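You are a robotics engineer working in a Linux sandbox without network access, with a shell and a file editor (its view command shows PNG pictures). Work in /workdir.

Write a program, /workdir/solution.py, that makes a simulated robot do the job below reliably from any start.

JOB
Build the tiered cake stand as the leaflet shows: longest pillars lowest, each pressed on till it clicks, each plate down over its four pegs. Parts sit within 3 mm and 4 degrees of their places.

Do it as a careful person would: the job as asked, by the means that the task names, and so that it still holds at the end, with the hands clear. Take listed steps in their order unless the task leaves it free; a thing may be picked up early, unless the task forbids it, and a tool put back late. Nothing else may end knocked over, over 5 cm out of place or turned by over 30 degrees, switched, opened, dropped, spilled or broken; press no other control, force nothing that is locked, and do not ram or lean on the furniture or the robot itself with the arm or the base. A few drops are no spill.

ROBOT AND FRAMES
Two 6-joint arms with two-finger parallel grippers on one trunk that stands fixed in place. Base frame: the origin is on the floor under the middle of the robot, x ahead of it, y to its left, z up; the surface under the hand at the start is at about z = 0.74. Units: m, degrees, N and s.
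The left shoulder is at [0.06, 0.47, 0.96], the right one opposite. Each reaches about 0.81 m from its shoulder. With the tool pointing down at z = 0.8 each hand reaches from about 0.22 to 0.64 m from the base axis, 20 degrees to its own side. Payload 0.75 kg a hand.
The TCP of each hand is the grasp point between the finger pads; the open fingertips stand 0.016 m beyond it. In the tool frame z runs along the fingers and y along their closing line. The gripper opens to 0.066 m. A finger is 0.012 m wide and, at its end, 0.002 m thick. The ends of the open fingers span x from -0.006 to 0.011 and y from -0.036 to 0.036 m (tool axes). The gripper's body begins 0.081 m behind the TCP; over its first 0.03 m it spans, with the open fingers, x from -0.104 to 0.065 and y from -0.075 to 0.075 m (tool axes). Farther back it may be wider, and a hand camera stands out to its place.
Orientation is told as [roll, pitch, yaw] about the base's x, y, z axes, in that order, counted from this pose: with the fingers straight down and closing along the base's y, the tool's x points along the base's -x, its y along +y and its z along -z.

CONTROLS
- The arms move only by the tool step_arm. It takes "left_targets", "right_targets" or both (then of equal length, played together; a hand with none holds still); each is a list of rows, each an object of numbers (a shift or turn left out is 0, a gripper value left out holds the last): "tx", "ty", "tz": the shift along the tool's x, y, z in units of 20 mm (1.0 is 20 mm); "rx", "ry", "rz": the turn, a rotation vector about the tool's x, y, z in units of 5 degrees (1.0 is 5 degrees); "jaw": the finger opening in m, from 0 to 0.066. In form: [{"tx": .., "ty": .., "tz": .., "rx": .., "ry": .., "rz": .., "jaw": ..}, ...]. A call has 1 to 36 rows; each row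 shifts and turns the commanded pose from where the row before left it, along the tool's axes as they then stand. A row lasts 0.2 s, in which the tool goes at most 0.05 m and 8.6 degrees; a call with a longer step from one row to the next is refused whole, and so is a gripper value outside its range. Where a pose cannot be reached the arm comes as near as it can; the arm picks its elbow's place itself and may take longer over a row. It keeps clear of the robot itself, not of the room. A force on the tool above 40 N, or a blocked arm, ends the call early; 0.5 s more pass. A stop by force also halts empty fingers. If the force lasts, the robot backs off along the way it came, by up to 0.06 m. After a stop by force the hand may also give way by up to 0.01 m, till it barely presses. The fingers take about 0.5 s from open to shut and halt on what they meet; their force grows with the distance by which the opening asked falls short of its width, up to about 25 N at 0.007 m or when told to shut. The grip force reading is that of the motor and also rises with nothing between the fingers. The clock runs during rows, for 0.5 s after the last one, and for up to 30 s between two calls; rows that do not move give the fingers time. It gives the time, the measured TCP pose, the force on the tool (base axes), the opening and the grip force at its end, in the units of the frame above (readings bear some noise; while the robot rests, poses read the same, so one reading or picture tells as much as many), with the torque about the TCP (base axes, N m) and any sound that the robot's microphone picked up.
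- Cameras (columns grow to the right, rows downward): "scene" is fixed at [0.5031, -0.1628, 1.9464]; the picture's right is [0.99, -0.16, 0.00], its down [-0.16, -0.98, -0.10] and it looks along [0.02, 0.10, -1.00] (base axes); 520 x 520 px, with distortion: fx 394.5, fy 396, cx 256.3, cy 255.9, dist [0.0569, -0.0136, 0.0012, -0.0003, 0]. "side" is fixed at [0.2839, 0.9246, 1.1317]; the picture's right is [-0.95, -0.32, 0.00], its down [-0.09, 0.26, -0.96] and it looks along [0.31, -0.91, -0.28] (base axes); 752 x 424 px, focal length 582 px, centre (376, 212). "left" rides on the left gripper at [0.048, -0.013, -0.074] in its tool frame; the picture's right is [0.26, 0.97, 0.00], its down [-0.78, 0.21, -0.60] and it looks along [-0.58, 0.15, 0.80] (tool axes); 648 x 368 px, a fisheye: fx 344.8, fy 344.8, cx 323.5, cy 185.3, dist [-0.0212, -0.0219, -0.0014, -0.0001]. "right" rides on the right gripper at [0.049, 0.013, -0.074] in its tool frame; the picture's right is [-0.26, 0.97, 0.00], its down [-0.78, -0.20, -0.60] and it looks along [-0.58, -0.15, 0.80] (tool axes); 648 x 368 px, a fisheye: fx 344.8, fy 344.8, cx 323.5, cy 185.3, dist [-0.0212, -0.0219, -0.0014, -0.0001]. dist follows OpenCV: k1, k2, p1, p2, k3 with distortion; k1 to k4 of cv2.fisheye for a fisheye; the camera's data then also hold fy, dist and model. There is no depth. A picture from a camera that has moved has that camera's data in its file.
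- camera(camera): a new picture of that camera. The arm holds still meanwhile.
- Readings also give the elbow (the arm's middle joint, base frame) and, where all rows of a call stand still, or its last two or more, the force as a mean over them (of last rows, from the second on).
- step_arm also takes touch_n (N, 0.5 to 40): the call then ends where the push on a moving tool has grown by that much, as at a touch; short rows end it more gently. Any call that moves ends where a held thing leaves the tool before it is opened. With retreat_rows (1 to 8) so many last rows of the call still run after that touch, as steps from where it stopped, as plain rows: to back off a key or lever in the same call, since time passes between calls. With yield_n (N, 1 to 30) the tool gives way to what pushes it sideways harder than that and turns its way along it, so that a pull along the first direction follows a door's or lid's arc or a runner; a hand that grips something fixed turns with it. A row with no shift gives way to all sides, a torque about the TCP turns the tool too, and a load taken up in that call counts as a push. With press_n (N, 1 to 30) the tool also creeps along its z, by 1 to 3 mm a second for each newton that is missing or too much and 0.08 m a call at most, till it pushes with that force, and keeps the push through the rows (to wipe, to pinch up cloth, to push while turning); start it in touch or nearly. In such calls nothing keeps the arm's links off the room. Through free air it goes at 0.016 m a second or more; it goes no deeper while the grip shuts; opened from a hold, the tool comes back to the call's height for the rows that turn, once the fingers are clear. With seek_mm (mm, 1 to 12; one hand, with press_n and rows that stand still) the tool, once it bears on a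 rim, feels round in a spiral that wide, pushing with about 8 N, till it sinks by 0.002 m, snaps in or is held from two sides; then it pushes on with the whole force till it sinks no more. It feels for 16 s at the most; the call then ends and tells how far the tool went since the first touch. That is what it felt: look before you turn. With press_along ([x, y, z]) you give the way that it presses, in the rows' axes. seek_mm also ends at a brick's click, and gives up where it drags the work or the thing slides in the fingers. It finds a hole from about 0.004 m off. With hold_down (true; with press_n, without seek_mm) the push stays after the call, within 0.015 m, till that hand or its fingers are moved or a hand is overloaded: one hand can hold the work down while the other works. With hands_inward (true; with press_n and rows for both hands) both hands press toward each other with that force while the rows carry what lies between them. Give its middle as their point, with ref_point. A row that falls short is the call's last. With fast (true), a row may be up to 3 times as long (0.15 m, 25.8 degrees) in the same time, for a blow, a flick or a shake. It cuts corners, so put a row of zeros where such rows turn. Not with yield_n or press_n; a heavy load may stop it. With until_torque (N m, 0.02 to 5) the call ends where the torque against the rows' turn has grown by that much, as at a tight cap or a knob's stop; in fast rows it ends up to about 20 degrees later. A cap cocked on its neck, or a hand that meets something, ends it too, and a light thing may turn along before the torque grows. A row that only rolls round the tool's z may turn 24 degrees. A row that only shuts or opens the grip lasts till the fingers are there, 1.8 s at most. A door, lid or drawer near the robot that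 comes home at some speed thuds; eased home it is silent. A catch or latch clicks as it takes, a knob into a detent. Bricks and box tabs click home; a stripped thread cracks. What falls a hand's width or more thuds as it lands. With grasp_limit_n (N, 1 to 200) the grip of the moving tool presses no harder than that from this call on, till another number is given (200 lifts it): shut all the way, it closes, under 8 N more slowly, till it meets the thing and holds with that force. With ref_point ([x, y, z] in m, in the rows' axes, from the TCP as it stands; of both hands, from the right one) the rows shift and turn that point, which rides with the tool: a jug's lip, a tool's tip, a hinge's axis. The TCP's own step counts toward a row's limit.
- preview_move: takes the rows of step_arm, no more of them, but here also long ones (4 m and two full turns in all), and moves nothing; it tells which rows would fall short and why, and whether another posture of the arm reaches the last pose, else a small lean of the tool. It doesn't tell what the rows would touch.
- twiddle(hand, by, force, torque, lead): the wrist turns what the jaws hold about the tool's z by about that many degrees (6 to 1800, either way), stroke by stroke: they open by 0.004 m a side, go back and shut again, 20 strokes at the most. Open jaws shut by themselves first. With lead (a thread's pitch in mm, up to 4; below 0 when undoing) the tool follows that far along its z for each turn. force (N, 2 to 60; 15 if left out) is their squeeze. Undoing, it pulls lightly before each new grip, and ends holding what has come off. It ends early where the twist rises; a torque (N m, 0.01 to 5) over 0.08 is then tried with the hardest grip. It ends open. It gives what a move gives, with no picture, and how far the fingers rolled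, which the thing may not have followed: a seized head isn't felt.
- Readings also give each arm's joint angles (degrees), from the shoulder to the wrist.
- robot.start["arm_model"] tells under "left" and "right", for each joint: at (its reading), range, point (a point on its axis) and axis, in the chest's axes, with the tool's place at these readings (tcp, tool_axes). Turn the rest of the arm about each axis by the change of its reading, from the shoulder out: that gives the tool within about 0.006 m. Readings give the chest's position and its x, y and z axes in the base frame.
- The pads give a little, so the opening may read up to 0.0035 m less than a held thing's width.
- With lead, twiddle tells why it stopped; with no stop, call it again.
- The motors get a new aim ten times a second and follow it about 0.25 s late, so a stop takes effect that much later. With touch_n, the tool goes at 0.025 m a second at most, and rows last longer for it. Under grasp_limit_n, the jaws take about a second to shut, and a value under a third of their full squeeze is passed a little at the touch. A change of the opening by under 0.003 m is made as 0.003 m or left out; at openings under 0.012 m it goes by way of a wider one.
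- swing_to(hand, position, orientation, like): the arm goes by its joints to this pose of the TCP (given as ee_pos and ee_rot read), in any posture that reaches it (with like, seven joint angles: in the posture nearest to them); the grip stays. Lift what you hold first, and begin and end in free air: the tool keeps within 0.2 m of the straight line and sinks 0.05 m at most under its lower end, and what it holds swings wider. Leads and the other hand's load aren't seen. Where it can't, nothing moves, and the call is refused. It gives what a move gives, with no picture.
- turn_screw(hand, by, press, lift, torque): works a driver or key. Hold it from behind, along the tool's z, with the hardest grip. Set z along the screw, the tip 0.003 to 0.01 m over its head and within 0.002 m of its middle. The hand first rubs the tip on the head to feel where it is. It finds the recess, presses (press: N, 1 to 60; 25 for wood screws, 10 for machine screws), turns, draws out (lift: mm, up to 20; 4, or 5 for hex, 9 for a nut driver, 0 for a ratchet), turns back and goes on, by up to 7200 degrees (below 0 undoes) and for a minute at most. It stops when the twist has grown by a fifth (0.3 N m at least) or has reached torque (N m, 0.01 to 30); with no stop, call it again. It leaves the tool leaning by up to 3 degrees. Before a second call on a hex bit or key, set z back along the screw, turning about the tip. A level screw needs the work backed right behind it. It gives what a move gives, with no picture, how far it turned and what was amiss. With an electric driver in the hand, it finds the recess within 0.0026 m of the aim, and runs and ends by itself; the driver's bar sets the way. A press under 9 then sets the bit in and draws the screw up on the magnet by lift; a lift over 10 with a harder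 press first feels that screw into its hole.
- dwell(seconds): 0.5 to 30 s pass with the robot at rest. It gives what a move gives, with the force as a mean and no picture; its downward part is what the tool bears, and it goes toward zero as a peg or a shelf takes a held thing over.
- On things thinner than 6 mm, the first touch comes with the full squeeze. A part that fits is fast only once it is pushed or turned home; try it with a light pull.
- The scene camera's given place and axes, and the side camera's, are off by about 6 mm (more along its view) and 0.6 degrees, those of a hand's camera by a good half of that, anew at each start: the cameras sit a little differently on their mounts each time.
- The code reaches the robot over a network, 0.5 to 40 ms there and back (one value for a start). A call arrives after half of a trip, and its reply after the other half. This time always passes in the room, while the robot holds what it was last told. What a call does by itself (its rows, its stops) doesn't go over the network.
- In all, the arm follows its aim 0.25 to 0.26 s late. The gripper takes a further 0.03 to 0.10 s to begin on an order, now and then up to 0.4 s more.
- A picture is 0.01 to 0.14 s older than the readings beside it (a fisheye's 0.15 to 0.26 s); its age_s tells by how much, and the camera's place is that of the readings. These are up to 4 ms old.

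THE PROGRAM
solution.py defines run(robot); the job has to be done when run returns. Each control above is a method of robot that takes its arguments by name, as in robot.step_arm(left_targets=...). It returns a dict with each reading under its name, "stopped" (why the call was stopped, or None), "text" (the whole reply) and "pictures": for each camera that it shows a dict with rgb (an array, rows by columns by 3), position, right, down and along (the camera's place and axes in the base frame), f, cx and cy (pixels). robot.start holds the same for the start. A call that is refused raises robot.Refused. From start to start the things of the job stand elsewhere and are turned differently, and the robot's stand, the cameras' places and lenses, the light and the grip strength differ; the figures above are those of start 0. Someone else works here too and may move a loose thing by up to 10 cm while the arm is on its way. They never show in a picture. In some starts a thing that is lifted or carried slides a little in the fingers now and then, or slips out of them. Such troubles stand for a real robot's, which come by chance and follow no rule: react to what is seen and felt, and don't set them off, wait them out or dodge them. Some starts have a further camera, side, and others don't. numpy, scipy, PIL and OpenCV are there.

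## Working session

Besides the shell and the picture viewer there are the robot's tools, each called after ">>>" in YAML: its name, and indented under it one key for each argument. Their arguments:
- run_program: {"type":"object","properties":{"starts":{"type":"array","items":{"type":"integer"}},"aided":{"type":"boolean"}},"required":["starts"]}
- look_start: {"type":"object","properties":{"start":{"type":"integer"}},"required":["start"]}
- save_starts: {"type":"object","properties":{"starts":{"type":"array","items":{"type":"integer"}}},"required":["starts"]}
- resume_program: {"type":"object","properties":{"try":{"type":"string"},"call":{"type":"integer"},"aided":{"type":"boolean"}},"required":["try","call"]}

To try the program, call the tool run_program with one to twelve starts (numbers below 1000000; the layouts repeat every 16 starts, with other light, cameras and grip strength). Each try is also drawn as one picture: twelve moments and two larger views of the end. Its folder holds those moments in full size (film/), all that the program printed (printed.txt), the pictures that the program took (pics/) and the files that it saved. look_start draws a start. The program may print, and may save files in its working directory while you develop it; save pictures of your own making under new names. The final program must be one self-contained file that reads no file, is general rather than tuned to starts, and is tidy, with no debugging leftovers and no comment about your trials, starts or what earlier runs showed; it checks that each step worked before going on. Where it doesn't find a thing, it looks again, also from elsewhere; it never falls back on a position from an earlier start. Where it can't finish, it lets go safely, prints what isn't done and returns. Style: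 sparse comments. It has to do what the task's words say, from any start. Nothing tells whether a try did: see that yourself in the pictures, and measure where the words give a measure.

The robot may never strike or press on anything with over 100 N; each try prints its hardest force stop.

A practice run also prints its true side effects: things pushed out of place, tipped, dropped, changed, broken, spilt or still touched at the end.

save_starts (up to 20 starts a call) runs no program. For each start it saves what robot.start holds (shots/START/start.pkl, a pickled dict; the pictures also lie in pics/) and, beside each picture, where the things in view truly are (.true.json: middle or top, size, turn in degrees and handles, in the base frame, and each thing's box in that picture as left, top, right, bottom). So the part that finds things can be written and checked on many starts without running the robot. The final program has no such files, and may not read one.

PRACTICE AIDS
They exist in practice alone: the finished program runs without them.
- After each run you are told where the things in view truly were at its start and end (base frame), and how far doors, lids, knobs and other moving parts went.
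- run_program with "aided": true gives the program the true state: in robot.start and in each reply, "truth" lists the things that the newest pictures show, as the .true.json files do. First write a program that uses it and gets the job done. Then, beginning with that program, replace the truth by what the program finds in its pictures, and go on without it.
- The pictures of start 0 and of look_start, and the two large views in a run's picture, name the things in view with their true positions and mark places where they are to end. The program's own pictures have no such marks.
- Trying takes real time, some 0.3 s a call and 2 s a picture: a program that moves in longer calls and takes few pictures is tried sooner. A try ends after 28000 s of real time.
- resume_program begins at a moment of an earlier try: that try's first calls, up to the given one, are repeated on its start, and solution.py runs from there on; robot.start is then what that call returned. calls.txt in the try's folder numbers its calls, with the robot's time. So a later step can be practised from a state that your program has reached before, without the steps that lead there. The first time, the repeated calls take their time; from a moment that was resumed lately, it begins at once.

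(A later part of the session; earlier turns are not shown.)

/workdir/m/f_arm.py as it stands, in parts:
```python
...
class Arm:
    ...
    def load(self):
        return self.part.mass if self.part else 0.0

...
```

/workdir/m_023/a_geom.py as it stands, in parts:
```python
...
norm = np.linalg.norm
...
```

```bash
cd /workdir && cat m/h_look.py m/g_table.py
```

```text
# ---------------------------------------------------------------- looking about

class Surveyor:
    """Swings the arms about and keeps the world in line with what the cameras show."""

    def __init__(self, robot):
        self.link = Link(robot)
        self.tracker = Tracker({side: inverse(self.link.tool(side)) @ camera_pose(robot.start["pictures"][side])
                                for side in SIDES})
        self.plates = self.tracker.plates
        self.world = World(self.plates)
        self.arms = [Arm(self.link, self.tracker, side) for side in SIDES]
        self.scene_shift = np.zeros(3)

    def park(self, arm):
        if np.abs(arm.q - PARKED).max() > rad(6):
            arm.follow(self.world.route(arm, PARKED) if self.world.leaflet else [PARKED])
        arm.get_in_step()

    def swing(self, arm, q):
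        for other in self.arms:
            if other is not arm:
                self.park(other)
        arm.follow(self.world.route(arm, q))
        arm.get_in_step()

    def swing_over(self, arm, M):
        q = arm.solve(self.world.hover(arm, M), rad(1.2))
        if q is None:
            raise Trouble("the %s arm cannot get above its goal" % arm.side)
        self.swing(arm, q)

    def rise(self, arm):
        arm.glide(self.world.hover(arm, arm.tool))

    def read(self, arm, view):
        """Tracks the plates that a picture shows."""
        self.tracker.begin(view)
        held = arm.part.cylinders(view.tool @ inverse(arm.hold)) if arm.part else solids([])
        view.hide(held)
        plates = [plate for plate in [self.world.top, *self.world.spare] if plate is not arm.part]
        view.shown = {}
        for plate in sorted(plates, key=lambda plate: norm(view.project(plate.M[:3, 3]) - view.centre)):
            view.note = None  # DEV
            view.shown[plate] = self.tracker.track(view, plate, np.vstack([self.world.obstacles(plate, arm.part), held]))
            if view.shown[plate] is not None: LOG.say("  track", len(LOG.calls), view.shown[plate], view.note, "doubt %.1f" % (1e3 * self.tracker.doubt(view, plate, np.array([plate.shape.pegs, 0, 0]))), "slack", (self.tracker.x[self.tracker._arm(view.side)][18:21] * 1e3).round(1))  # DEV
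        return view

    def look(self, arm):
        LOG.snap(self, "look")  # DEV
        return self.read(arm, arm.picture())

    def viewpoints(self, arm, aim):
        camera = self.tracker.mount(arm.side)
        for distance, heading, (tilt, roll) in itertools.product(
                (0.23, 0.31), range(0, 360, 30), ((0, 0), (12, 0), (15, 180), (30, 180), (45, 180))):
            R = tool_axes(*rad([heading, tilt, roll]))
            M = pose(R, aim - R @ apply(camera, unit(np.array([0, -0.2, 1])) * distance))
            q = arm.solve(M)
            if q is not None:
                yield M, q

    def sighting(self, arm, targets):
        """A function of the tool's pose: the ways from the targets to the camera, and how well each shows."""
        field, blockers = arm.field(), self.world.obstacles(arm.part)

        def sight(M):
            to = apply(M, field.eye) - targets
            ways, distances = unit(to), norm(to, axis=1)
            clear = cylinder_hits(apply(M, field.eye), -ways, blockers) > distances - 0.02
            shown = field.shows(field.project(apply(inverse(M), targets)))
            return ways, clear * shown * np.clip((ways[:, 2] - 0.35) / 0.3, 0, 1) * np.minimum(0.26 / distances, 1) ** 2

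        return sight

    def cover(self, arm, targets, weights, views, count, enough=0.0, near=None):
        """Adds up to count views, each showing as many targets as it can from a side not yet seen."""
        sight = self.sighting(arm, targets)
        for _ in range(count):
            earlier = [sight(view.tool) for view in views]
            need, aims = weights * np.prod([np.ones(len(targets))] + [1 - 0.6 * seen for _, seen in earlier], 0), []
            while len(aims) < 4 and need.max() > 0:
                group = norm(targets - targets[need.argmax()], axis=1) < 0.13
                aims.append(np.average(targets[group], 0, need[group]))
                need = need * ~group
            options, start = [], arm.q
            for M, q in itertools.chain(*(self.viewpoints(arm, aim) for aim in aims + [np.average(targets, 0, weights)])):
                ways, gain = sight(M)
                for before, seen in earlier:
                    gain = gain * (1 - seen * (0.4 + 0.55 * np.exp(-(norm(ways - before, axis=1) / 0.5) ** 2)))
                effort = 0.08 * strain(q) + (0.06 * np.abs(q - start).max() if near is None else 0.15 * norm(q - near))
                options.append((gain @ weights * np.exp(-effort), M, q))
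            options.sort(key=lambda option: -option[0])
            gain, q = next(((gain, q) for gain, M, q in options if self.world.swing_room(arm, M) > 0.015), (0, None))
            if gain <= enough:
                break
            self.swing(arm, q)
            views.append(self.look(arm))
            LOG.say(" view", arm.side, "gain %.1f of %.0f" % (gain, weights.sum()), np.degrees(q).round())  # DEV
        return views

    def view_of(self, arm, targets, views, near=None):
        return self.cover(arm, targets, np.ones(len(targets)), views, 1, near=near)

    def outline_of(self, plate):
        return apply(plate.M, np.vstack([ring(plate.shape.white, 8), plate.pegs + UP * PEG_HEIGHT, plate.holes]))

    def locate(self, arm, plate, views, limit, point=np.zeros(3)):
        """Takes more pictures until a point of the plate is known to within a limit."""
        for taken in range(5):
            seen = any(view.shown[plate] for view in views)
            if seen and (taken == 4 or self.tracker.doubt(views[-1], plate, point) < limit):
                return views
            if taken == 3 and not seen:
                break
            self.view_of(arm, self.outline_of(plate), views)
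        raise Trouble("the %s is not where it was" % plate.shape.name)

    def overview(self):
        """Finds the plates roughly in the scene camera's picture, and gives that picture."""
        for arm in self.arms:
            self.park(arm)
        scene = self.link.picture("scene")
        scene.M, scene.middles = moved(scene.M, self.scene_shift), {}
        for plate in [self.world.top, *self.world.spare]:
            height = plate.M[2, 3] if plate.seat is not None else TABLE + (0.013 if plate.level else 0.018)
            discs = find_discs(scene, plate.shape, height, [0.55, 0], 0.6)
            if plate.unsettled and not plate.placed:
                home = self.world.homes(plate)[0][:3, 3]
                discs += find_discs(scene, plate.shape, home[2], home, 0.07)
            if not discs:
                raise Trouble("the %s is not to be seen" % plate.shape.name)
            middle = scene.middles[plate] = max(discs, key=lambda disc: disc[0])[1]
            if plate.M is None or norm(middle - plate.M[:3, 3]) > 0.015:
                turn = 0 if plate.M is None else np.arctan2(plate.M[1, 0], plate.M[0, 0])
                doubts = (0.008, rad(5)) if plate.unsettled else (0.002, rad(0.15))
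                self.tracker.expect(plate, pose(rot(2, turn), middle), 0.015, *doubts, 1.0)
                plate.turn_known = False
            else:
                self.tracker.loosen(plate, 0.002, rad(2))
        if self.world.leaflet is None:
            self.world.leaflet = max(plate.M[0, 3] for plate in self.plates[2:]) + 0.11, self.plates[0].M[1, 3] + 0.1
        return scene

    def glints(self, scene):
        """Points over the table at which the scene camera shows something small that is golden or bright."""
        bright = cv2.morphologyEx(scene.red, cv2.MORPH_TOPHAT, np.ones((11, 11))) > 70
        points = Table.GRID.reshape(-1, 3) + 0.02 * UP
        points = points[(points[:, 0] > 0.24) & (points[:, 0] < self.world.leaflet[0] - 0.02) & (np.abs(points[:, 1]) < 0.7)]
        pixels = scene.project(points)
        covered = cv2.dilate(scene.silhouette(solids(self.plates)), np.ones((9, 9)))
        found = (sample(cv2.blur(scene.gold, (2, 2)), pixels) > 0.4) | (sample(bright.astype(float), pixels) > 0.9)
        points = points[found & scene.shows(pixels) & (sample(covered, pixels) == 0)]
        return points[np.unique((points / 0.03).round(), axis=0, return_index=True)[1]]

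    def missing(self):
        """How many pillars of each length are not accounted for."""
        return [4 - len(plate.filled) - sum(pillar.tier == plate.level for pillar in self.world.loose)
                for plate in self.plates[:3]]

    def sort_out(self):
        """Gives the least certain pillars another length as long as one length is there too often."""
        loose = self.world.loose
        while True:
            missing = self.missing()
            swaps = [(merit, index, rival) for index, pillar in enumerate(loose) for merit, rival in pillar.rivals
                     if missing[pillar.tier] < 0 < missing[rival.tier] and merit > 0.85]
            if not swaps:
                return
            _, index, rival = max(swaps, key=lambda swap: swap[0])
            loose[index] = rival

    def on_half(self, arm, points):
        return SIDES[arm.side] * (self.plates[0].M[1, 3] - points[..., 1]) > 0

    def scan(self, arm, glints):
        """Pictures of one arm's half of the table; the first one shows a whole plate."""
        plates = [plate for plate in self.world.spare if self.on_half(arm, plate.M[:3, 3])] + [self.world.top]
        outlines, glints = [self.outline_of(plate) for plate in plates], glints[self.on_half(arm, glints)]
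        views = self.view_of(arm, outlines[0], [])
        targets = np.vstack([glints, *outlines])
        self.cover(arm, targets, np.where(np.arange(len(targets)) < len(glints), 1, 0.45), views, 6, 2.5)
        for plate in plates:
            self.locate(arm, plate, views, 0.004)
        return views

    def search(self, arm, views):
        """Finds the loose pillars on one arm's half of the table, looking again at those seen poorly."""
        world, way = self.world, SIDES[arm.side]
        known = [pillar for pillar in world.loose if not self.on_half(arm, pillar.middle)]
        box = np.sort([[0.24, self.plates[0].M[1, 3] + way * 0.03], [world.leaflet[0], -way * 0.72]], 0)
        for more in (3, 0):
            LOG.quiet = True  # DEV
            for view in views:
                self.read(arm, view)
            LOG.quiet = False  # DEV
            found, count = find_pillars(views, self.plates, known, *box), len(views)
            world.loose = known + found
            LOG.say("found", " ".join("%d%s(%.3f %.3f %.3f|%.2f)" % (p.tier, "S" if p.standing else "L", *p.middle, p.note[3][0] / p.note[3][1]) for p in found))  # DEV
            ends = np.array([apply(pillar.M, UP * z) for pillar in found for z in (0.003, pillar.body)])
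            if not found or len(self.cover(arm, ends, np.ones(len(ends)), views, more, 1 + 0.08 * len(ends))) == count:
                break

    def survey(self, arms):
        scene = self.overview()
        glints = self.glints(scene)
        for arm, views in reversed([(arm, self.scan(arm, glints)) for arm in arms]):
            self.search(arm, views)
        self.sort_out()
        if self.world.table is None:
            self.scene_shift = np.mean([plate.M[:3, 3] - middle for plate, middle in scene.middles.items()], 0)
            scene.M = moved(scene.M, self.scene_shift)
            self.world.table = Table(scene, self.plates)

    def confirm(self, arm, pillar, pick):
        """Checks from near the picking pose that a pillar is where it was. Tells if nothing new lies beside it."""
        targets = apply(pillar.M, np.vstack([ring(COLLAR, 4, pillar.body * t) for t in (0, 0.5, 1.1)]))
        hover, before, views = self.world.hover(arm, pick), Pillar(pillar.tier, pillar.M), []
        for first in (True, False):
            if first and pillar.standing and self.sighting(arm, targets)(hover)[1][4:].mean() > 0.45:
                self.swing_over(arm, pick)
                views.append(self.look(arm))
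            elif not self.view_of(arm, targets, views, arm.solve(hover, rad(4))):
                return True
            view, pillar.M = views[-1], before.M
            share = fit_loose(pillar, [view], self.world.obstacles(pillar), (12, 8, 5, 3), 0.0007)
            LOG.say("  confirm %d share %.2f" % (len(LOG.calls), share), ((pillar.middle - before.middle) * 1e3).round(1))  # DEV
            if share > (0.45 if first else 0.35) and norm(pillar.middle - before.middle) < 0.012:
                strange = (gold_evidence(view, self.plates, self.world.loose) > 0.5).astype(np.uint8)
                beside = view.silhouette(upright(pose(p=pillar.middle), [(0, 0, -0.01, 0.03, 0.07)]))
                return (cv2.erode(strange, np.ones((11, 11))) & beside).sum() < 60
        raise Trouble("a %s pillar is not where it was" % PILLAR_NAMES[pillar.tier])


# ---------------------------------------------------------------- the table

class Table:
    """A map from the scene camera of how far each spot lies inside the table, on bare wood and on a tray."""
    STEP = 0.005
    XS, YS = np.arange(0.1, 0.95, STEP), np.arange(-0.9, 0.9, STEP)
    GRID = np.stack(np.broadcast_arrays(XS[:, None], YS, TABLE), -1)

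    def __init__(self, scene, plates):
        pixels = scene.project(self.GRID)
        red, green, blue = (np.log(sample(cv2.medianBlur(image, 3), pixels) + 6)
                            for image in (scene.red, scene.green, scene.blue))
        middles = np.array([plate.M[:2, 3] for plate in plates])
        gaps = [norm(self.GRID[..., :2] - plate.M[:2, 3], axis=-1) - plate.shape.radius for plate in plates]
        hue = 1.6 * green - blue - 0.6 * red
        hue -= np.percentile(hue[(gaps[0] > 0.015) & (gaps[0] < 0.04)], 65)
        across = (self.YS > middles[:, 1].min() - 0.29) & (self.YS < middles[:, 1].max() + 0.22)
        profile = np.percentile((np.clip(hue, -0.15, 0.03) + 0.2 * green)[:, across], 60, axis=1)
        rise = ndimage.gaussian_filter1d(profile, 1.5, order=1) * (self.XS > 0.24) * (self.XS < middles[0, 0] - 0.08)
        self.front = self.XS[rise.argmax()]
        top = (self.XS[:, None] > self.front) & across
        wood = (np.abs(hue) < 0.075) & (np.min(gaps[1:], 0) > 0.008) | (gaps[0] < 0.012)
        wood = ndimage.binary_opening(wood, np.ones((3, 3)))
        patches, _ = ndimage.label(wood)
        wood = ~ndimage.binary_opening(~wood | (np.bincount(patches.ravel())[patches] < 200), np.ones((9, 9)))
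        self.inside, self.on_wood, self.on_tray = (
            self.STEP * ndimage.distance_transform_edt(mask) for mask in (top, wood | ~top, ~wood & top))

    def at(self, chart, points):
        return sample(chart, ((np.asarray(points)[..., :2] - self.GRID[0, 0, :2]) / self.STEP)[..., ::-1])
```

```bash
cd /workdir && cat m/g_plan.py
```

```text
# ---------------------------------------------------------------- planning

TRAY, TRAY_RIM, ABOVE_CLUTTER = TABLE + 0.008, TABLE + 0.011, TABLE + 0.085
GRIP_HEIGHT = 0.042, 0.032, 0.022
GRIP_ANGLES = 50, 45, 55, 60, 65, 70, 40
ANY_SEAT = {50: 0, 55: 0, 45: 0, 60: 0.5}
SWING_ROOM = 0.022
Choice = namedtuple("Choice", "cost M jaw")
NO_CHOICE = Choice(np.inf, None, None)
Plan = namedtuple("Plan", "cost arm part pick rest")
NO_PLAN = Plan(np.inf, None, None, None, None)


def cheapest(options, default=NO_CHOICE):
    return min([default, *options], key=lambda option: option.cost)


@functools.lru_cache(None)
def hand_points(side, jaw):
    """Points all over the hand, in the tool's axes."""
    def prism(outline, half, y=0.0):
        return [(x, y + sign * half, z) for x, z in outline for sign in (1, -1)]

    hulls = finger_hulls(jaw) + [
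        prism([(-0.017, -0.075), (0.020, -0.075), (0.020, -0.105), (-0.017, -0.105)], 0.077),
        prism([(-0.104, -0.104), (-0.116, -0.125), (-0.038, -0.150), (-0.038, -0.092)], 0.030),
        prism([(0.057, -0.075), (0.066, -0.088), (0.020, -0.110), (0.040, -0.070)], 0.019, 0.013 * SIDES[side]),
        prism([(-0.040, -0.140), (0.040, -0.140), (0.040, -0.240), (-0.040, -0.240)], 0.040)]
    points = np.vstack([np.linspace(a, b, int(norm(np.subtract(a, b)) / (0.006 if i < 2 else 0.016)) + 2)
                        for i, hull in enumerate(hulls) for a, b in itertools.combinations(hull, 2)])
    return points[np.unique((points / 0.003).round(), axis=0, return_index=True)[1]]


def laden_points(arm):
    """Points all over the hand and what it holds."""
    points = [hand_points(arm.side, round(max(arm.jaw, arm.opening), 2))]
    for row in arm.part.cylinders(inverse(arm.hold)) if arm.part else ():
        points += [apply(along(row[3:6], row[:3]), ring(r, int(400 * r) + 5, z))
                   for z in (0, row[6]) for r in np.arange(row[7], 0, -0.015)]
    return np.vstack(points)


def hold_at(height, depth, heading, tilt, roll=np.pi):
    """The tool's pose in a part's axes, with the part's axis this deep between the pads."""
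    R = tool_axes(heading, tilt, roll)
    return pose(R, UP * height - R @ [FINGER_X, 0, depth])


def pinch(heading, tilt, roll=np.pi):
    """A hold on a knob or peg, with the fingertips just above the plate."""
    return hold_at(0.003 + 0.008 * np.cos(tilt) + 0.005 * np.sin(tilt), 0.008, heading, tilt, roll)


def fingers_down(M, hold, lean=0.0):
    """The tool's pose for a pillar lying at M, rolled about it so that the fingers come from above."""
    return along(M[:3, 2], M[:3, 3]) @ pose(rot(2, lean - np.pi / 2 - heading_of(hold))) @ hold


def strain(q):
    """Grows toward the ends of the joints' ranges and the straight wrist."""
    free = np.degrees(np.minimum(q - SAFE_LOW, SAFE_HIGH - q))
    return np.exp(-free / [10, 4, 6, 15, 6, 4]).sum()


class World:
    """What stands where, and how much room it leaves the hands."""

    def __init__(self, plates):
        self.plates, self.loose, self.failed = plates, [], []
        self.site = self.leaflet = self.table = None
        self.squeeze = 0.0

    @property
    def top(self):
        return [plate for plate in self.plates if plate.placed][-1]

    @property
    def begun(self):
        return bool(self.plates[0].filled)

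    @property
    def spare(self):
        return [plate for plate in self.plates if not plate.placed]

    def obstacles(self, *left_out):
        """Cylinders for all parts but these; a plate that is left out takes its pillars with it."""
        plates = [plate for plate in self.plates if plate not in left_out]
        things = plates + [pillar for plate in plates for pillar in plate.pillars()]
        return solids(things + [pillar for pillar in self.loose if pillar not in left_out])

    def outlook(self, tier):
        """The space that the stand will fill by the time that these pillars go on."""
        pieces, z = [], TABLE
        for shape, body in zip(SHAPES[:tier + 1], PILLAR_BODY):
            pieces.append((0, 0, z, z + shape.thickness, shape.radius))
            z += shape.thickness + body
            pieces.append((0, 0, z - body, z + 0.008, shape.pegs + COLLAR))
        return upright(pose(p=[*self.site[:2], 0]), pieces)

    def spots(self, pillar, others):
        """Level places with room to lay a pillar: their costs, and the middle and axis that it would have."""
        table = self.table
        grid = table.GRID[::3, ::3].reshape(-1, 3)
        grid = grid[(table.at(table.inside, grid) > 0.035) & (grid[:, 0] < self.leaflet[0] - 0.08)]
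        middles, axes = np.repeat(grid, 6, 0), np.tile(ring(1, 12)[:6], (len(grid), 1))
        lines = middles[:, None] + axes[:, None] * np.linspace(-0.5, 0.5, 3)[:, None] * (pillar.body + 0.01)
        inside, on_tray, on_wood = (table.at(chart, lines).min(1) for chart in (table.inside, table.on_tray, table.on_wood))
        lift = UP * (COLLAR + (TRAY - TABLE) * (on_tray > 0))[:, None]
        gaps = cylinder_gaps((lines + lift[:, None]).reshape(-1, 3), others).reshape(len(lines), -1).min(1) - COLLAR
        costs = 3 * np.exp(-gaps / 0.012) + (on_tray == 0) * (0.4 + 5 * np.exp(-inside / 0.04))
        good = (inside > 0.035) & (np.maximum(on_tray, on_wood) > 0.02) & (gaps > 0.01)
        return costs[good], (middles + lift)[good], axes[good]

    def room(self, M, points, cylinders, floor=TRAY_RIM, tip_floor=None):
        """The least gap around a tool's points, less an allowance that grows away from the fingertips."""
        reach, tips, points = norm(points, axis=1), points[:, 2] > -0.03, apply(M, points)
        gaps = np.minimum(points[:, 2] - np.where(tips, tip_floor or floor, floor), points[:, 0] - 0.17)
        behind = (points[:, 1] > self.leaflet[1]) & (points[:, 2] < 1.05)
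        gaps[behind] = np.minimum(gaps[behind], self.leaflet[0] - points[behind, 0])
        tops = np.maximum(cylinders[:, 2], cylinders[:, 2] + cylinders[:, 5] * cylinders[:, 6])
        near = (norm(cylinders[:, :2] - M[:2, 3], axis=1) < cylinders[:, 6] + cylinders[:, 7] + 0.25)
        near &= tops > points[:, 2].min() - 0.06
        low = points[:, 2] < tops[near].max(initial=0) + 0.06
        if low.any():
            gaps[low] = np.minimum(gaps[low], cylinder_gaps(points[low], cylinders[near]).min(1))
        return min((gaps - 0.0015 - 0.035 * np.minimum(reach, 0.15)).min(), 0.04)

    def choose(self, arm, poses, jaws, cylinders, tip_floor=None, rise=0.05, shoulder_limit=np.inf):
        """The best of these poses for the hand to come straight down to, and to open or shut in."""
        best = NO_CHOICE
        for M in poses:
            qs = arm.solve(M), arm.solve(moved(M, UP * rise))
            if qs[0] is None or qs[1] is None or qs[0][1] > shoulder_limit or np.abs(qs[0] - qs[1]).max() > rad(45):
                continue
            failures = sum(norm((M - other)[:3, 3]) < 0.012 and norm(turn_between(M, other)) < rad(18)
                           for other in self.failed)
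            for jaw in jaws:
                cost = max(map(strain, qs)) + 40 * (jaws[0] - jaw) + 1.5 * failures ** 2
                points, room = hand_points(arm.side, jaw), np.inf
                for lift in (0, 0.015, 0.04):
                    if cost < best.cost and room > 0:
                        gap = self.room(moved(M, UP * lift), points, cylinders, tip_floor=tip_floor)
                        room = min(room, gap + self.squeeze)
                if 0 < room < np.inf:
                    best = cheapest([Choice(cost + 3 * np.exp(-room / 0.003), M, jaw)], best)
        return best

    def pick(self, arm, pillar, others, degrees, roll=np.pi, height=None):
        """The best way to take a pillar with the fingers at this angle to its axis."""
        height, tilt = height or GRIP_HEIGHT[pillar.tier], rad(degrees)
        if pillar.standing:
            poses = [pillar.M @ hold_at(height, 0.005, heading, tilt, roll) for heading in rad(np.arange(0, 360, 10))]
            return self.choose(arm, poses, (0.044, 0.038), others)
        M = fingers_down(pillar.M, hold_at(height, 0.008, 0, tilt, roll))
        jaws = (0.044, 0.038, 0.032) if pillar.middle[2] > TRAY + COLLAR - 0.002 else (0.032,)
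        best = self.choose(arm, [M], jaws, others, M[2, 3] - 0.03)
        floor = pillar.middle[2] - abs(pillar.M[2, 2]) * pillar.body / 2 - COLLAR
        for lean, extra in ((12, 1.5), (22, 4)):
            if best.cost > extra:
                poses = [fingers_down(pillar.M, hold_at(height, 0.009, 0, tilt, roll), rad(way * lean)) for way in (1, -1)]
                pick = self.choose(arm, poses, (0.03,), others, floor - 0.002)
                best = cheapest([pick._replace(cost=pick.cost + extra)], best)
        return best

    def any_picks(self, arm, pillar):
        """Ways to take a pillar that need not suit setting it on a peg."""
        others = self.obstacles(pillar)
        if pillar.standing:
            return [self.pick(arm, pillar, others, degrees, roll) for degrees in (40, 50) for roll in (0, np.pi)]
        heights = {round(h, 3) for h in (0.021, pillar.body / 2, pillar.body - 0.025)}
        picks = [self.pick(arm, pillar, others, degrees, roll, height)
                 for degrees in range(45, 151, 15) for roll in (0, np.pi) for height in heights]
        if pillar.body < WIDE - 0.018:
            middle = along(pillar.M[:3, 2], apply(pillar.M, UP * (pillar.body / 2 + 0.004))) @ pose(rot(0, -np.pi / 2))
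            poses = [middle @ hold_at(0, 0.008, 0, rad(degrees), roll)
                     for degrees in range(-45, 46, 15) for roll in (0, np.pi)]
            by_ends = self.choose(arm, poses, (WIDE,), others, middle[2, 3] - 0.03)
            picks.append(by_ends._replace(cost=by_ends.cost + 1.5))
        return picks

    def next_peg(self, arm):
        """The empty peg farthest from this arm, so that no pillar stands in the way of a later one."""
        plate = self.top
        return max(set(range(4)) - plate.filled, key=lambda i: norm(apply(plate.M, plate.pegs[i]) - shoulder(arm.side)))

    def seat(self, arm, hold):
        """The best way to set a pillar that is held so on the next peg, with shoulder travel left for pressing."""
        peg = apply(self.top.M, self.top.pegs[self.next_peg(arm)])
        poses = [pose(rot(2, heading), peg) @ hold for heading in rad(np.arange(0, 360, 5))]
        return self.choose(arm, poses, (0.044, 0.038, 0.034), self.obstacles(), rise=0.025, shoulder_limit=rad(63.2))

    def seat_costs(self, arm):
        height = GRIP_HEIGHT[self.top.level]
        return {degrees: self.seat(arm, hold_at(height, 0.007, 0, rad(degrees))).cost + abs(degrees - 50) / 25
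                for degrees in GRIP_ANGLES}

    def direct_plan(self, arm, pillar, others, seat_costs, best=NO_PLAN):
        """The cheapest pick of a pillar that also lets the arm set it on the next peg, or else best."""
        for degrees, cost in seat_costs.items():
            if cost < best.cost:
                pick = self.pick(arm, pillar, others, degrees)
                best = cheapest([Plan(cost + pick.cost, arm, pillar, pick, None)], best)
        return best

    def lay_down(self, arm, pillar, hold, rest):
        """The way to bring a held pillar to a resting pose."""
        M = rest @ hold if abs(rest[2, 2]) > 0.7 else fingers_down(rest, hold)
        jaws = (WIDE,) if abs(hold[2, 1]) > 0.7 else (0.044, 0.036)
        return self.choose(arm, [M], jaws, self.obstacles(pillar), M[2, 3] - 0.03)

    def rests(self, arm, pillar, setter, seat_costs):
        """Poses to lay a pillar in with their costs, lowest for those from which the setter can mount it."""
        others, rests = np.vstack([self.obstacles(pillar), self.outlook(pillar.tier)]), []
        costs, middles, axes = self.spots(pillar, others)
        costs += 2 * norm(middles - pillar.middle, axis=1)
        costs += sum(4 * np.abs(norm((middles - shoulder(each.side))[:, :2], axis=1) - 0.47) for each in (arm, setter))
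        for _ in range(min(len(costs), 50)):
            best = costs.argmin()
            for axis in (axes[best], -axes[best]):
                rest = along(axis, middles[best] - axis * pillar.body / 2)
                then = self.direct_plan(setter, Pillar(pillar.tier, rest), others, seat_costs)
                rests.append((costs[best] + min(then.cost, 12), rest))
            costs[(norm(middles - middles[best], axis=1) < 0.04) & (axes @ axes[best] > 0.99)] = np.inf
        return sorted((rest for rest in rests if rest[0] < np.inf), key=lambda rest: rest[0])

    def staging_plan(self, arm, pillar, setter, seat_costs):
        """The cheapest way to lay a pillar somewhere better."""
        best = NO_PLAN
        picks = sorted((pick for pick in self.any_picks(arm, pillar) if pick.M is not None), key=lambda pick: pick.cost)
        for (cost, rest), pick in itertools.product(self.rests(arm, pillar, setter, seat_costs) if picks else (), picks):
            if cost + pick.cost < best.cost:
                drop = self.lay_down(arm, pillar, inverse(pillar.M) @ pick.M, rest)
                best = cheapest([Plan(cost + pick.cost + drop.cost, arm, pillar, pick, rest)], best)
        return best

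    def best_site(self):
        """The place near the base, on bare wood, that both arms reach best."""
        table, base = self.table, self.plates[0].M[:3, 3]
        shifts = np.array(list(itertools.product(range(-22, 9), range(-16, 17), [0]))) * 0.005

        def clearance(points):
            return np.minimum(table.at(table.on_wood, points), table.at(table.inside, points) + 0.005)

        needed = min(SHAPES[0].radius + 0.012, clearance([base])[0])
        free = (clearance(base + shifts) >= needed) & (clearance(base + shifts / 2) >= needed - 0.003)
        right, left = (norm((base + shifts - shoulder(side))[:, :2], axis=1) for side in SIDES)
        costs = 60 * np.maximum(right - 0.65, 0) + 45 * np.maximum(left - 0.69, 0) + 6 * norm(shifts, axis=1)
        return base + shifts[np.argmin(np.where(free, costs + 0.4 * shifts.any(1), np.inf))]

    def astray(self, pillar):
        """Whether a pillar lies on a plate."""
        return pillar.middle[2] > floor_at(self.plates, pillar.middle) > TABLE + 0.006

    def in_the_way(self, arm, pillar):
        """Whether the base would run into a pillar on its way to the site, or the stand would hem it in."""
        base, axis = self.plates[0].M[:3, 3], apply(pillar.M, np.outer([0, 0.5, 1], UP * pillar.body))
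        gap = min(norm((axis - base - t * (self.site - base))[:, :2], axis=1).min() for t in (0.5, 1)) - SHAPES[0].radius
        if gap > 0.08 or (gap < COLLAR + 0.008 and norm(self.site - base) > 0.012):
            return gap < 0.08
        return self.direct_plan(arm, pillar, self.outlook(pillar.tier), ANY_SEAT).cost > 4

    def drag_plan(self, arm, shift):
        """The cheapest hold on a peg of the base that leads the way."""
        base, best = self.plates[0], NO_PLAN
        for index, peg in enumerate(base.pegs):
            trailing = 1 - unit(base.M[:3, :3] @ peg) @ unit(shift)
            others = np.vstack([self.around(base), np.delete(base.cylinders()[1:], index, 0)])
            for degrees in (10, 20, 30, 40) if trailing < 0.6 else ():
                poses = [base.M @ pose(p=peg) @ pinch(heading, rad(degrees)) for heading in rad(np.arange(0, 360, 15))]
                pick = self.choose(arm, [M for M in poses if arm.solve(moved(M, shift)) is not None], (0.034,), others, TABLE)
                best = cheapest([Plan(pick.cost + 4 * trailing + degrees / 60, arm, base, pick, None)], best)
        return best

    def homes(self, plate):
        """The four poses in which a plate lies over the pillars of the one below."""
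        below = self.plates[plate.level - 1]
        height = PILLAR_BODY[below.level] + plate.shape.thickness
        return [below.M @ pose(rot(2, turn), UP * height) for turn in rad([45, 135, 225, 315])]

    def home_cost(self, arm, q, M):
        ends = arm.solve(M), arm.solve(moved(M, UP * 0.025))
        if ends[0] is None or ends[1] is None:
            return np.inf
        return max(map(strain, ends)) + 2.5 * (abs(ends[0][5] - q[5]) > rad(130))

    def around(self, plate):
        """The obstacles for fingers that come down beside a plate's knob or pegs."""
        return np.vstack([self.obstacles(plate), plate.cylinders(moved(plate.M, -0.006 * UP))[:1]])

    def plate_plan(self, arm, plate):
        """The cheapest pick of a plate by its knob that also lets the arm bring it home."""
        best, others = NO_PLAN, np.vstack([self.around(plate), plate.cylinders()[1:-1]])
        for degrees, roll in [(d, np.pi) for d in range(10, 51, 5)] + [(d, 0) for d in (0, 10, 20, 40, 45, 50)]:
            for heading in rad(np.arange(0, 360, 5)):
                hold = pinch(heading, rad(degrees), roll)
                q = arm.solve(plate.M @ hold)
                if q is not None:
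                    cost = min(self.home_cost(arm, q, home @ hold) for home in self.homes(plate)) + abs(degrees - 20) / 40
                    if cost + strain(q) < best.cost:
                        pick = self.choose(arm, [plate.M @ hold], (0.044,), others, TABLE)
                        best = cheapest([Plan(cost + pick.cost, arm, plate, pick, None)], best)
        return best

    def swing_room(self, arm, M, points=None):
        points = laden_points(arm) if points is None else points
        return self.room(M, points, self.obstacles(arm.part), ABOVE_CLUTTER)

    def hover(self, arm, M):
        """The lowest pose straight above M from which the arm can swing freely, or else the highest one."""
        points, q = laden_points(arm), arm.solve(M, rad(4))
        while self.swing_room(arm, M, points) < SWING_ROOM:
            higher = arm.solve(moved(M, 0.01 * UP), rad(1))
            if higher is None or (q is not None and np.abs(higher - q).max() > rad(20)):
                break
            M, q = moved(M, 0.01 * UP), higher
        return M

    def route(self, arm, goal):
        """Joint angles to pass through on the way to a goal, raising the arm as far as needed."""
        points, start, routes = laden_points(arm), arm.q, []
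        needed = min([SWING_ROOM] + [self.swing_room(arm, arm.tool_at(q), points) for q in (start, goal)]) - 0.004
        for first, last in ((0, 0), (0, 6), (6, 0), (6, 6), (0, 14), (14, 0), (14, 14), (24, 24), (36, 36)):
            lifts = rad([[0, -first, 0, 0, 0, 0], [0, -last, 0, 0, 0, 0]])
            stops = [start, start + lifts[0], goal + lifts[1], goal]
            path = np.vstack([np.linspace(a, b, int(np.abs((b - a) * [1, 1, 1, 0.4, 0.5, 0.3]).max() / rad(2.5)) + 2)
                              for a, b in zip(stops, stops[1:])])
            room = min(self.swing_room(arm, arm.tool_at(q), points) for q in path)
            routes.append((room, stops))
            if room >= needed:
                break
        room, stops = max(routes, key=lambda route: route[0])
        if room < min(needed, 0.003):
            raise Trouble("no free way for the %s arm" % arm.side)
        return stops[1:]
```

```bash
cd /workdir && python3 - <<'E'
import pickle,numpy as np
L=pickle.load(open('runs/024_start46/log.pkl','rb'))
for n in range(136,150):
    c=L['calls'][n-1]; r=c['r']
    print(n,c['name'],len(c['args'].get('right_targets',[])),r.get('right_ee_pos'),r.get('right_ee_rot'),r.get('right_opening'),r.get('heard'),r.get('stopped'))
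    for t in r.get('truth') or []:
        if 'pillar02' in str(t.get('name')): print('     ',t)
E
```

```text
136 step_arm 15 [0.3704, -0.3878, 0.8957] [-0.1, 0.2, -61.6] 0.066 None None
137 camera 0 None None None None None
138 step_arm 11 [0.3686, -0.4344, 0.8736] [0.5, 16.5, -10.7] 0.0319 None None
139 step_arm 9 [0.3696, -0.4341, 0.8228] [0.1, 16.5, -10.8] 0.0319 None None
140 step_arm 7 [0.3683, -0.436, 0.7876] [-0.5, 16.5, -11.0] 0.0319 None None
141 step_arm 6 [0.3681, -0.4363, 0.7611] [-0.7, 17.1, -11.0] 0.0319 None None
142 step_arm 1 [0.3687, -0.4361, 0.7613] [-0.5, 17.0, -10.8] 0.0173 None None
143 step_arm 16 [0.3681, -0.4358, 0.8601] [0.0, 16.6, -10.7] 0.0 thud stopped in row 13 (right hand): the held thing left the tool; the commanded pose is now the measured one
144 step_arm 2 [0.3681, -0.4358, 0.8601] [0.0, 16.6, -10.7] 0.0 None None
145 step_arm 1 [0.3685, -0.4359, 0.8599] [-0.1, 16.5, -10.7] 0.0221 None None
146 step_arm 4 [0.3676, -0.4356, 0.8687] [-0.1, 16.7, -10.8] 0.0221 None None
147 step_arm 14 [0.4161, -0.5807, 1.1654] [0.2, -9.0, -17.1] 0.066 None None
148 swing_to 0 [0.4165, -0.581, 1.1668] [0.4, -9.4, -17.1] 0.066 None None
149 camera 0 None None None None None
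```

```bash
cd /workdir && ls runs/024_start46/pics | sed -n 1,60p | tr '\n' ' '; python3 - <<'E'
import pickle,numpy as np
L=pickle.load(open('runs/024_start46/log.pkl','rb'))
print(L['table']['front'])
for n in (137,149):
    r=L['calls'][n-1]['r']
    print(n)
    for t in r.get('truth') or []:
        print('     ',str(t)[:230])
E
```

```text
000_left.json 000_left.png 000_right.json 000_right.png 000_scene.json 000_scene.png 000_side.json 000_side.png 006_scene.json 006_scene.png 009_right.json 009_right.png 011_right.json 011_right.png 014_right.json 014_right.png 016_right.json 016_right.png 019_right.json 019_right.png 022_right.json 022_right.png 024_right.json 024_right.png 028_left.json 028_left.png 031_left.json 031_left.png 033_left.json 033_left.png 036_left.json 036_left.png 038_left.json 038_left.png 040_left.json 040_left.png 043_left.json 043_left.png 048_right.json 048_right.png 066_right.json 066_right.png 069_right.json 069_right.png 079_right.json 079_right.png 081_right.json 081_right.png 085_right.json 085_right.png 098_right.json 098_right.png 112_right.json 112_right.png 114_right.json 114_right.png 117_right.json 117_right.png 130_right.json 130_right.png 0.28500000000000014
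137
      {'name': 'cake stand base', 'centre': [0.473, 0.03, 0.754], 'size': [0.24, 0.24, 0.028], 'yaw': 3.0, 'tilt': 0, 'foot_top_z': [0.74, 0.768]}
      {'name': 'large cake plate', 'centre': [0.553, -0.27, 0.759], 'size': [0.196, 0.196, 0.022], 'yaw': -90.0, 'tilt': 0, 'foot_top_z': [0.748, 0.77]}
      {'name': 'medium cake plate', 'centre': [0.579, 0.337, 0.759], 'size': [0.156, 0.156, 0.022], 'yaw': -92.0, 'tilt': 0, 'foot_top_z': [0.748, 0.77]}
      {'name': 'small cake plate', 'centre': [0.42, 0.41, 0.77], 'size': [0.116, 0.116, 0.044], 'yaw': -92.0, 'tilt': 0, 'foot_top_z': [0.748, 0.792]}
      {'name': 'long pillar', 'centre': [0.419, 0.078, 0.799], 'size': [0.025, 0.025, 0.082], 'yaw': -108.0, 'tilt': 0, 'foot_top_z': [0.758, 0.84]}
      {'name': 'long pillar', 'centre': [0.521, 0.084, 0.799], 'size': [0.025, 0.025, 0.082], 'yaw': -156.0, 'tilt': 0, 'foot_top_z': [0.758, 0.84]}
      {'name': 'long pillar', 'centre': [0.382, -0.438, 0.752], 'size': [0.025, 0.025, 0.082], 'yaw': -99.0, 'tilt': 90, 'foot_top_z': [0.734, 0.77]}
      {'name': 'long pillar', 'centre': [0.527, -0.018, 0.799], 'size': [0.025, 0.025, 0.082], 'yaw': -111.0, 'tilt': 0, 'foot_top_z': [0.758, 0.84]}
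      {'name': 'medium pillar', 'centre': [0.367, -0.18, 0.782], 'size': [0.025, 0.025, 0.068], 'yaw': -90.0, 'tilt': 0, 'foot_top_z': [0.748, 0.816]}
      {'name': 'medium pillar', 'centre': [0.367, -0.24, 0.782], 'size': [0.025, 0.025, 0.068], 'yaw': -90.0, 'tilt': 0, 'foot_top_z': [0.748, 0.816]}
      {'name': 'medium pillar', 'centre': [0.366, -0.3, 0.782], 'size': [0.025, 0.025, 0.068], 'yaw': -90.0, 'tilt': 0, 'foot_top_z': [0.748, 0.816]}
      {'name': 'medium pillar', 'centre': [0.385, -0.37, 0.76], 'size': [0.025, 0.025, 0.068], 'yaw': 105.0, 'tilt': 91, 'foot_top_z': [0.742, 0.778]}
      {'name': 'short pillar', 'centre': [0.372, 0.312, 0.76], 'size': [0.025, 0.025, 0.054], 'yaw': -138.0, 'tilt': 91, 'foot_top_z': [0.747, 0.773]}
      {'name': 'short pillar', 'centre': [0.47, 0.249, 0.76], 'size': [0.025, 0.025, 0.054], 'yaw': 86.0, 'tilt': 91, 'foot_top_z': [0.747, 0.773]}
      {'name': 'short pillar', 'centre': [0.55, 0.456, 0.76], 'size': [0.025, 0.025, 0.054], 'yaw': 179.0, 'tilt': 91, 'foot_top_z': [0.747, 0.773]}
      {'name': 'short pillar', 'centre': [0.327, 0.214, 0.752], 'size': [0.025, 0.025, 0.054], 'yaw': 92.0, 'tilt': 91, 'foot_top_z': [0.739, 0.765]}
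149
      {'name': 'cake stand base', 'centre': [0.473, 0.03, 0.754], 'size': [0.24, 0.24, 0.028], 'yaw': 3.0, 'tilt': 0, 'foot_top_z': [0.74, 0.768]}
      {'name': 'large cake plate', 'centre': [0.553, -0.27, 0.759], 'size': [0.196, 0.196, 0.022], 'yaw': -90.0, 'tilt': 0, 'foot_top_z': [0.748, 0.77]}
      {'name': 'medium cake plate', 'centre': [0.579, 0.337, 0.759], 'size': [0.156, 0.156, 0.022], 'yaw': -92.0, 'tilt': 0, 'foot_top_z': [0.748, 0.77]}
      {'name': 'small cake plate', 'centre': [0.42, 0.41, 0.77], 'size': [0.116, 0.116, 0.044], 'yaw': -92.0, 'tilt': 0, 'foot_top_z': [0.748, 0.792]}
      {'name': 'long pillar', 'centre': [0.419, 0.078, 0.799], 'size': [0.025, 0.025, 0.082], 'yaw': -108.0, 'tilt': 0, 'foot_top_z': [0.758, 0.84]}
      {'name': 'long pillar', 'centre': [0.521, 0.084, 0.799], 'size': [0.025, 0.025, 0.082], 'yaw': -156.0, 'tilt': 0, 'foot_top_z': [0.758, 0.84]}
      {'name': 'long pillar', 'centre': [0.335, -0.368, 0.012], 'size': [0.025, 0.025, 0.082], 'yaw': 117.0, 'tilt': 90, 'foot_top_z': [-0.003, 0.028]}
      {'name': 'long pillar', 'centre': [0.527, -0.018, 0.799], 'size': [0.025, 0.025, 0.082], 'yaw': -111.0, 'tilt': 0, 'foot_top_z': [0.758, 0.84]}
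      {'name': 'medium pillar', 'centre': [0.367, -0.18, 0.782], 'size': [0.025, 0.025, 0.068], 'yaw': -90.0, 'tilt': 0, 'foot_top_z': [0.748, 0.816]}
      {'name': 'medium pillar', 'centre': [0.367, -0.24, 0.782], 'size': [0.025, 0.025, 0.068], 'yaw': -90.0, 'tilt': 0, 'foot_top_z': [0.748, 0.816]}
      {'name': 'medium pillar', 'centre': [0.366, -0.3, 0.782], 'size': [0.025, 0.025, 0.068], 'yaw': -90.0, 'tilt': 0, 'foot_top_z': [0.748, 0.816]}
      {'name': 'medium pillar', 'centre': [0.385, -0.37, 0.76], 'size': [0.025, 0.025, 0.068], 'yaw': 105.0, 'tilt': 91, 'foot_top_z': [0.742, 0.778]}
      {'name': 'short pillar', 'centre': [0.372, 0.312, 0.76], 'size': [0.025, 0.025, 0.054], 'yaw': -138.0, 'tilt': 91, 'foot_top_z': [0.747, 0.773]}
      {'name': 'short pillar', 'centre': [0.47, 0.249, 0.76], 'size': [0.025, 0.025, 0.054], 'yaw': 86.0, 'tilt': 91, 'foot_top_z': [0.747, 0.773]}
      {'name': 'short pillar', 'centre': [0.55, 0.456, 0.76], 'size': [0.025, 0.025, 0.054], 'yaw': 179.0, 'tilt': 91, 'foot_top_z': [0.747, 0.773]}
      {'name': 'short pillar', 'centre': [0.327, 0.214, 0.752], 'size': [0.025, 0.025, 0.054], 'yaw': 92.0, 'tilt': 91, 'foot_top_z': [0.739, 0.765]}
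```

View /workdir/runs/024_start46/film/05_226s.png

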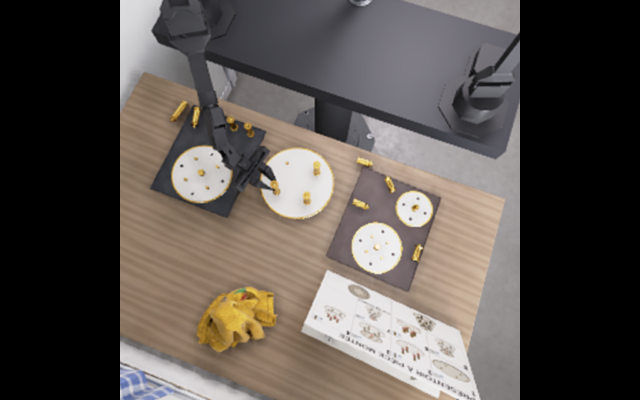

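```bash
cd /workdir && grep -H "left the tool" runs/*/log.txt | cut -c1-150; ls runs | tr '\n' ' '
```

```text
runs/021_start42/log.txt:TROUBLE 331 the right arm was stopped: stopped in row 7 (right hand): the held thing left the tool; the commanded pose is now
runs/021_start42/log.txt:TROUBLE 412 the right arm was stopped: stopped in row 6 (right hand): the held thing left the tool; the commanded pose is now
runs/024_start46/log.txt:TROUBLE 143 the right arm was stopped: stopped in row 13 (right hand): the held thing left the tool; the commanded pose is no
002_start10 003_start0 004_start4 005_start14 005_start9 006_start9 007_start9 008_start9 009_start9 010_start9 011_start16 011_start17 011_start18 011_start19 011_start20 011_start21 011_start22 011_start23 012_start24 012_start25 012_start26 012_start27 012_start28 012_start29 012_start30 012_start31 013_start25 014_start25 015_start25 016_start25 017_start25 018_start25 019_start16 019_start17 019_start18 019_start19 020_start32 020_start33 020_start34 021_start42 021_start49 022_start36 022_start45 022_start50 023_start37 023_start38 023_start39 023_start45 024_start40 024_start43 024_start44 024_start46 024_start47 
```

```bash
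cd /workdir && python3 - <<'E'
import pickle,numpy as np
L=pickle.load(open('runs/021_start42/log.pkl','rb'))
for a in (331,412):
  for n in range(a-3,a+2):
    c=L['calls'][n-1]; r=c['r']
    print(n,c['name'],len(c['args'].get('right_targets',[])),r.get('right_ee_pos'),r.get('right_ee_rot'),r.get('right_opening'),r.get('heard'),r.get('stopped'),r.get('clock'))
  # truth diffs
  def tr(n):
    return L['calls'][n-1]['r'].get('truth')
  before=[tr(n) for n in range(a,0,-1) if tr(n)][0]; after=[tr(n) for n in range(a+1,len(L['calls'])) if tr(n) and L['calls'][n-1]['name']=='camera'][0]
  for t,u in zip(before,after):
    if np.linalg.norm(np.subtract(t['centre'],u['centre']))>0.003: print(t['name'],t['centre'],t['tilt'],'->',u['centre'],u['tilt'])
E
cat runs/021_start42/printed.txt | tail -20 | cut -c1-200; grep -c . runs/021_start42/log.txt; python3 t/show.py 021 | cut -c1-170
```

```text
328 step_arm 6 [0.5134, -0.4637, 0.7664] [2.7, -39.4, -95.2] 0.0437 None None 619.6
329 step_arm 2 [0.515, -0.4634, 0.7682] [3.3, -39.4, -95.9] 0.0437 None None 620.6
330 step_arm 1 [0.5157, -0.4635, 0.7691] [3.3, -39.3, -95.8] 0.0168 None None 621.5
331 step_arm 16 [0.5166, -0.4638, 0.8195] [3.9, -39.1, -96.2] 0.0 None stopped in row 7 (right hand): the held thing left the tool; the commanded pose is now the measured one 623.8
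332 step_arm 2 [0.5166, -0.4637, 0.8196] [3.9, -39.1, -96.2] 0.0 None None 624.8
409 step_arm 7 [0.5201, -0.3543, 0.7924] [0.9, -29.5, 162.8] 0.0445 None None 778.1
410 step_arm 5 [0.521, -0.3553, 0.7692] [1.2, -29.4, 163.0] 0.0445 None None 779.6
411 step_arm 1 [0.5217, -0.3553, 0.7689] [0.8, -29.2, 163.4] 0.0168 None None 780.6
412 step_arm 16 [0.5209, -0.3551, 0.813] [0.8, -29.4, 163.5] 0.0 None stopped in row 6 (right hand): the held thing left the tool; the commanded pose is now the measured one 782.8
413 step_arm 2 [0.521, -0.3551, 0.8131] [0.8, -29.4, 163.5] 0.0 None None 783.8
Trying again: the pillar does not lie in the hand as it should
Trying again: the right arm was stopped: stopped in row 7 (right hand): the held thing left the tool; the commanded pose is now the measured one
Trying again: the right arm was stopped: stopped in row 6 (right hand): the held thing left the tool; the commanded pose is now the measured one
Trying again: the pillar does not lie in the hand as it should
624
== 021_start42

0/0s v F0 v v v v v v v v v v v v v found2S2L2L2L found1L0L1S1L0L0S1L0S shift[-0.05 0.025 0. ]
34/70s drag right [-0.025 0.012 0. ] cost 1.4 F0 v v
57/121s drag right [-0.023 0.006 -0. ] cost 1.6 v
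72/148s r0 $0.9 a50 c0.81[-0.8,-0.2,0.8] h50.0 v h50.2 0.9 -0.1!
101/200s r0 $0.2 a50 c0.67[0.3,-0.2,0.6] h50.0 h50.0 1.8 1.6 1.3 -0.0 h56.3 7.2 h65.8 TROUBLE 147 the pillar does not lie in the hand as it should
147/263s v v v v v v v found0L1L1L1S1L0L0L shift[0. 0. 0.]
173/322s r0 $0.5 a50 v c0.74[-0.2,-0.5,0.,] h49.8 h49.6 1.4 1.3 0.6 -4.1!
206/386s r0 $1.9 a60 v c0.71[0.2,0.,0.2] h59.9 h60.1 0.3 -0.5!
226/430s r0 $2.1 a105 STAGE v c0.58[-0.2,0.1,0.2]
241/470s r0 $0.2 a50 v c0.78[-0.4,0.1,0.1] h50.4 h50.6 0.3 -0.7!
265/515s rplate $0.7 a25 HT HT -2.4 -2.4 v lies [-0.2 -2. -1.5 0.2] 0.7
294/558s r1 $0.2 a50 c0.80[-0.6,0.3,0.6] h50.1 v h49.9 0.9 -2.8!
322/606s r1 $0.2 a50 v c0.67[-0.4,-0.3,0.2] TROUBLE 331 the right arm was stopped: stopped in row 7 (right hand): the held thing left the tool; the comman
331/624s v v v v v found1L1L1L shift[0. 0. 0.]
347/658s r1 $0.2 a50 v c0.68[-0.2,0.4,-0.1] h50.0 h50.5 1.0 0.8 0.6 -0.0 -10.4!
376/714s r1 $0.8 a50 v c0.74[-0.1,-0.5,-0.4] h50.1 h50.1 -1.4!
404/764s r1 $0.8 a60 v c0.71[-0.2,-0.9,0.,] TROUBLE 412 the right arm was stopped: stopped in row 6 (right hand): the held thing left the tool; the comman
412/783s v v v v found1L shift[0. 0. 0.]
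426/810s r1 $0.9 a55 v c0.60[0.3,-0.1,-0.2] h54.2 h54.5 0.3 -0.4!
452/855s v lplate $2.1 a45 v HT HT -1.7 -1.7 v lies [-1.8 -2.3 -2.5 -2. ] 0.6 v lies [-1.7 -2.2 -2.4 -1.9] 0.5
490/932s l2 $2.9 a90 STAGE v c0.59[1.4,1.9,-0.2]
505/975s l2 $1.0 a55 v c0.67[1.2,-2.4,0.2] h55.0 TROUBLE 515 the pillar does not lie in the hand as it should
515/1004s v F3 v v v F3 v found2S2L2L2L shift[0. 0. 0.]
540/1056s l2 $1.0 a55 v c0.66[-0.1,-0.2,0.1] h55.0 v h56.8 0.1 0.2 -0.7!
569/1111s l2 $2.0 a45 c0.79[0.2,0.2,0.5] h44.7 h45.0 1.5 1.3 0.3!
601/1163s l2 $3.8 a105 STAGE v c0.76[0.7,0.8,0.1]
619/1206s l2 $1.1 a50 v c0.66[-0.2,-2.,0.2] h49.0 h49.2 0.3 -0.5!
646/1257s l2 $15.6 a135 STAGE v c0.66[0.9,-0.5,-0.1]
668/1303s l2 $4.3 a90 STAGE v c0.63[0.3,-2.9,0.2]
683/1339s l2 $0.3 a50 v c0.73[1.,-1.4,0.1] h51.4 h51.9 0.1 -0.7!
710/1387s v lplate $1.2 a50 v HN HN -0.2 -0.4 v lies [-1.4 -1.8 -0.9 -0.5] 0.8
== 021_start49

0/0s Fo v F0 v v F0 v v v v v v v v v F3 v v found2L2S2L2L found0S1S0L1L0L0L1S0L missing [-1, 1, 0]shift[0. 0. 0.]
34/77s r0 $0.2 a50 c0.76[0.6,0.1,0.3] h49.9 v h50.1 1.0 -0.2!
63/141s r0 $0.2 a50 v c0.67[0.4,-0.8,-0.4] h49.0 h49.0 -1.4 -2.5!
92/195s r0 $0.3 a50 v c0.67[-4.9,-5.6,0.,] h49.5 v h49.5 0.5 -0.7!
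116/245s r0 $2.7 a105 STAGE v c0.60[1.1,0.5,-0.1]
131/285s r0 $0.2 a50 v c0.68[2.1,-5.4,-0.1] h48.4 h49.9 9.6 h49.9 TROUBLE 157 the pillar does not lie in the hand as it should
157/330s v v v v v v found0L1S1L1S1L shift[0. 0. 0.]
181/388s r0 $1.3 a55 v c0.69[-0.1,0.2,0.2] h54.5 h54.8 -0.3!
207/458s rplate $0.4 a20 HT HT -0.9 -1.0 v lies [ 2.8 0.1 -2.1 0.7] 0.8 v lies [ 0.7 0. -0.5 0.2] 1.0
239/506s r1 $0.1 a50 c0.78[-1.,0.5,0.6] h50.4 h50.2 9.3 h52.5 9.5 h53.7 9.4 h56.2 6.2 h67.7 TROUBLE 296 the pillar does not lie in the hand as it should
296/581s v v v v v found1S1L1L1L shift[0. 0. 0.]
317/631s r1 $0.1 a50 v c0.69[-0.3,0.6,0.1] h48.7 F1 h48.5 6.5 h54.3 10.1 h55.2 9.0 h55.2 9.6 h55.2 9.6 h55.2 9.2 h56.0 2.0 1.6 -0.9 -2.4 -4.0 F1 h55.5 9.4 h55.7 9.5 h54.8
467/820s r1 $0.2 a50 c0.76[-0.6,1.3,0.6] h49.4 h49.4 1.2 0.2!
498/867s r1 $1.5 a60 STAGE v c0.68[-0.,0.8,0.2]
513/906s r1 $0.1 a50 v c0.60[0.6,0.1,-0.,] h50.2 h50.2 -1.5!
539/954s r1 $1.7 a60 STAGE v c0.77[0.2,0.2,0.1]
554/989s r1 $0.2 a50 v c0.72[-0.,-0.2,-0.2] h51.0 h51.0 -0.9!
578/1034s lplate $1.0 a35 HT HT 7.1 0.9 v lies [ 0.5 -0.6 -0.6 0.6] 0.9
607/1089s l2 $0.3 a50 v c0.64[-1.5,-1.7,0.1] h49.4 v h49.9 1.0!
637/1139s l2 $1.6 a45 c0.30[-0.9,0.9,-0.,] v c0.75[-1.4,-0.3,-0.1] h44.7 h44.7 -0.7!
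666/1193s l2 $1.4 a70 v c0.54[-2.5,-0.9,-0.1] h72.3 h73.3 -0.4!
689/1235s l2 $1.7 a75 STAGE v c0.62[-2.1,-0.5,-0.1]
704/1271s l2 $0.3 a50 v c0.65[3.4,0.1,-0.2] h50.7 h52.0 -0.7!
725/1316s lplate $0.9 a35 F3 v HT TROUBLE 740 the left arm cannot go there
740/1348s v v v found shift[0. 0. 0.]
756/1385s lplate $0.9 a35 HF HT -0.4 0.2 v lies [-0.7 0. -0.9 -1.6] 1.0
```

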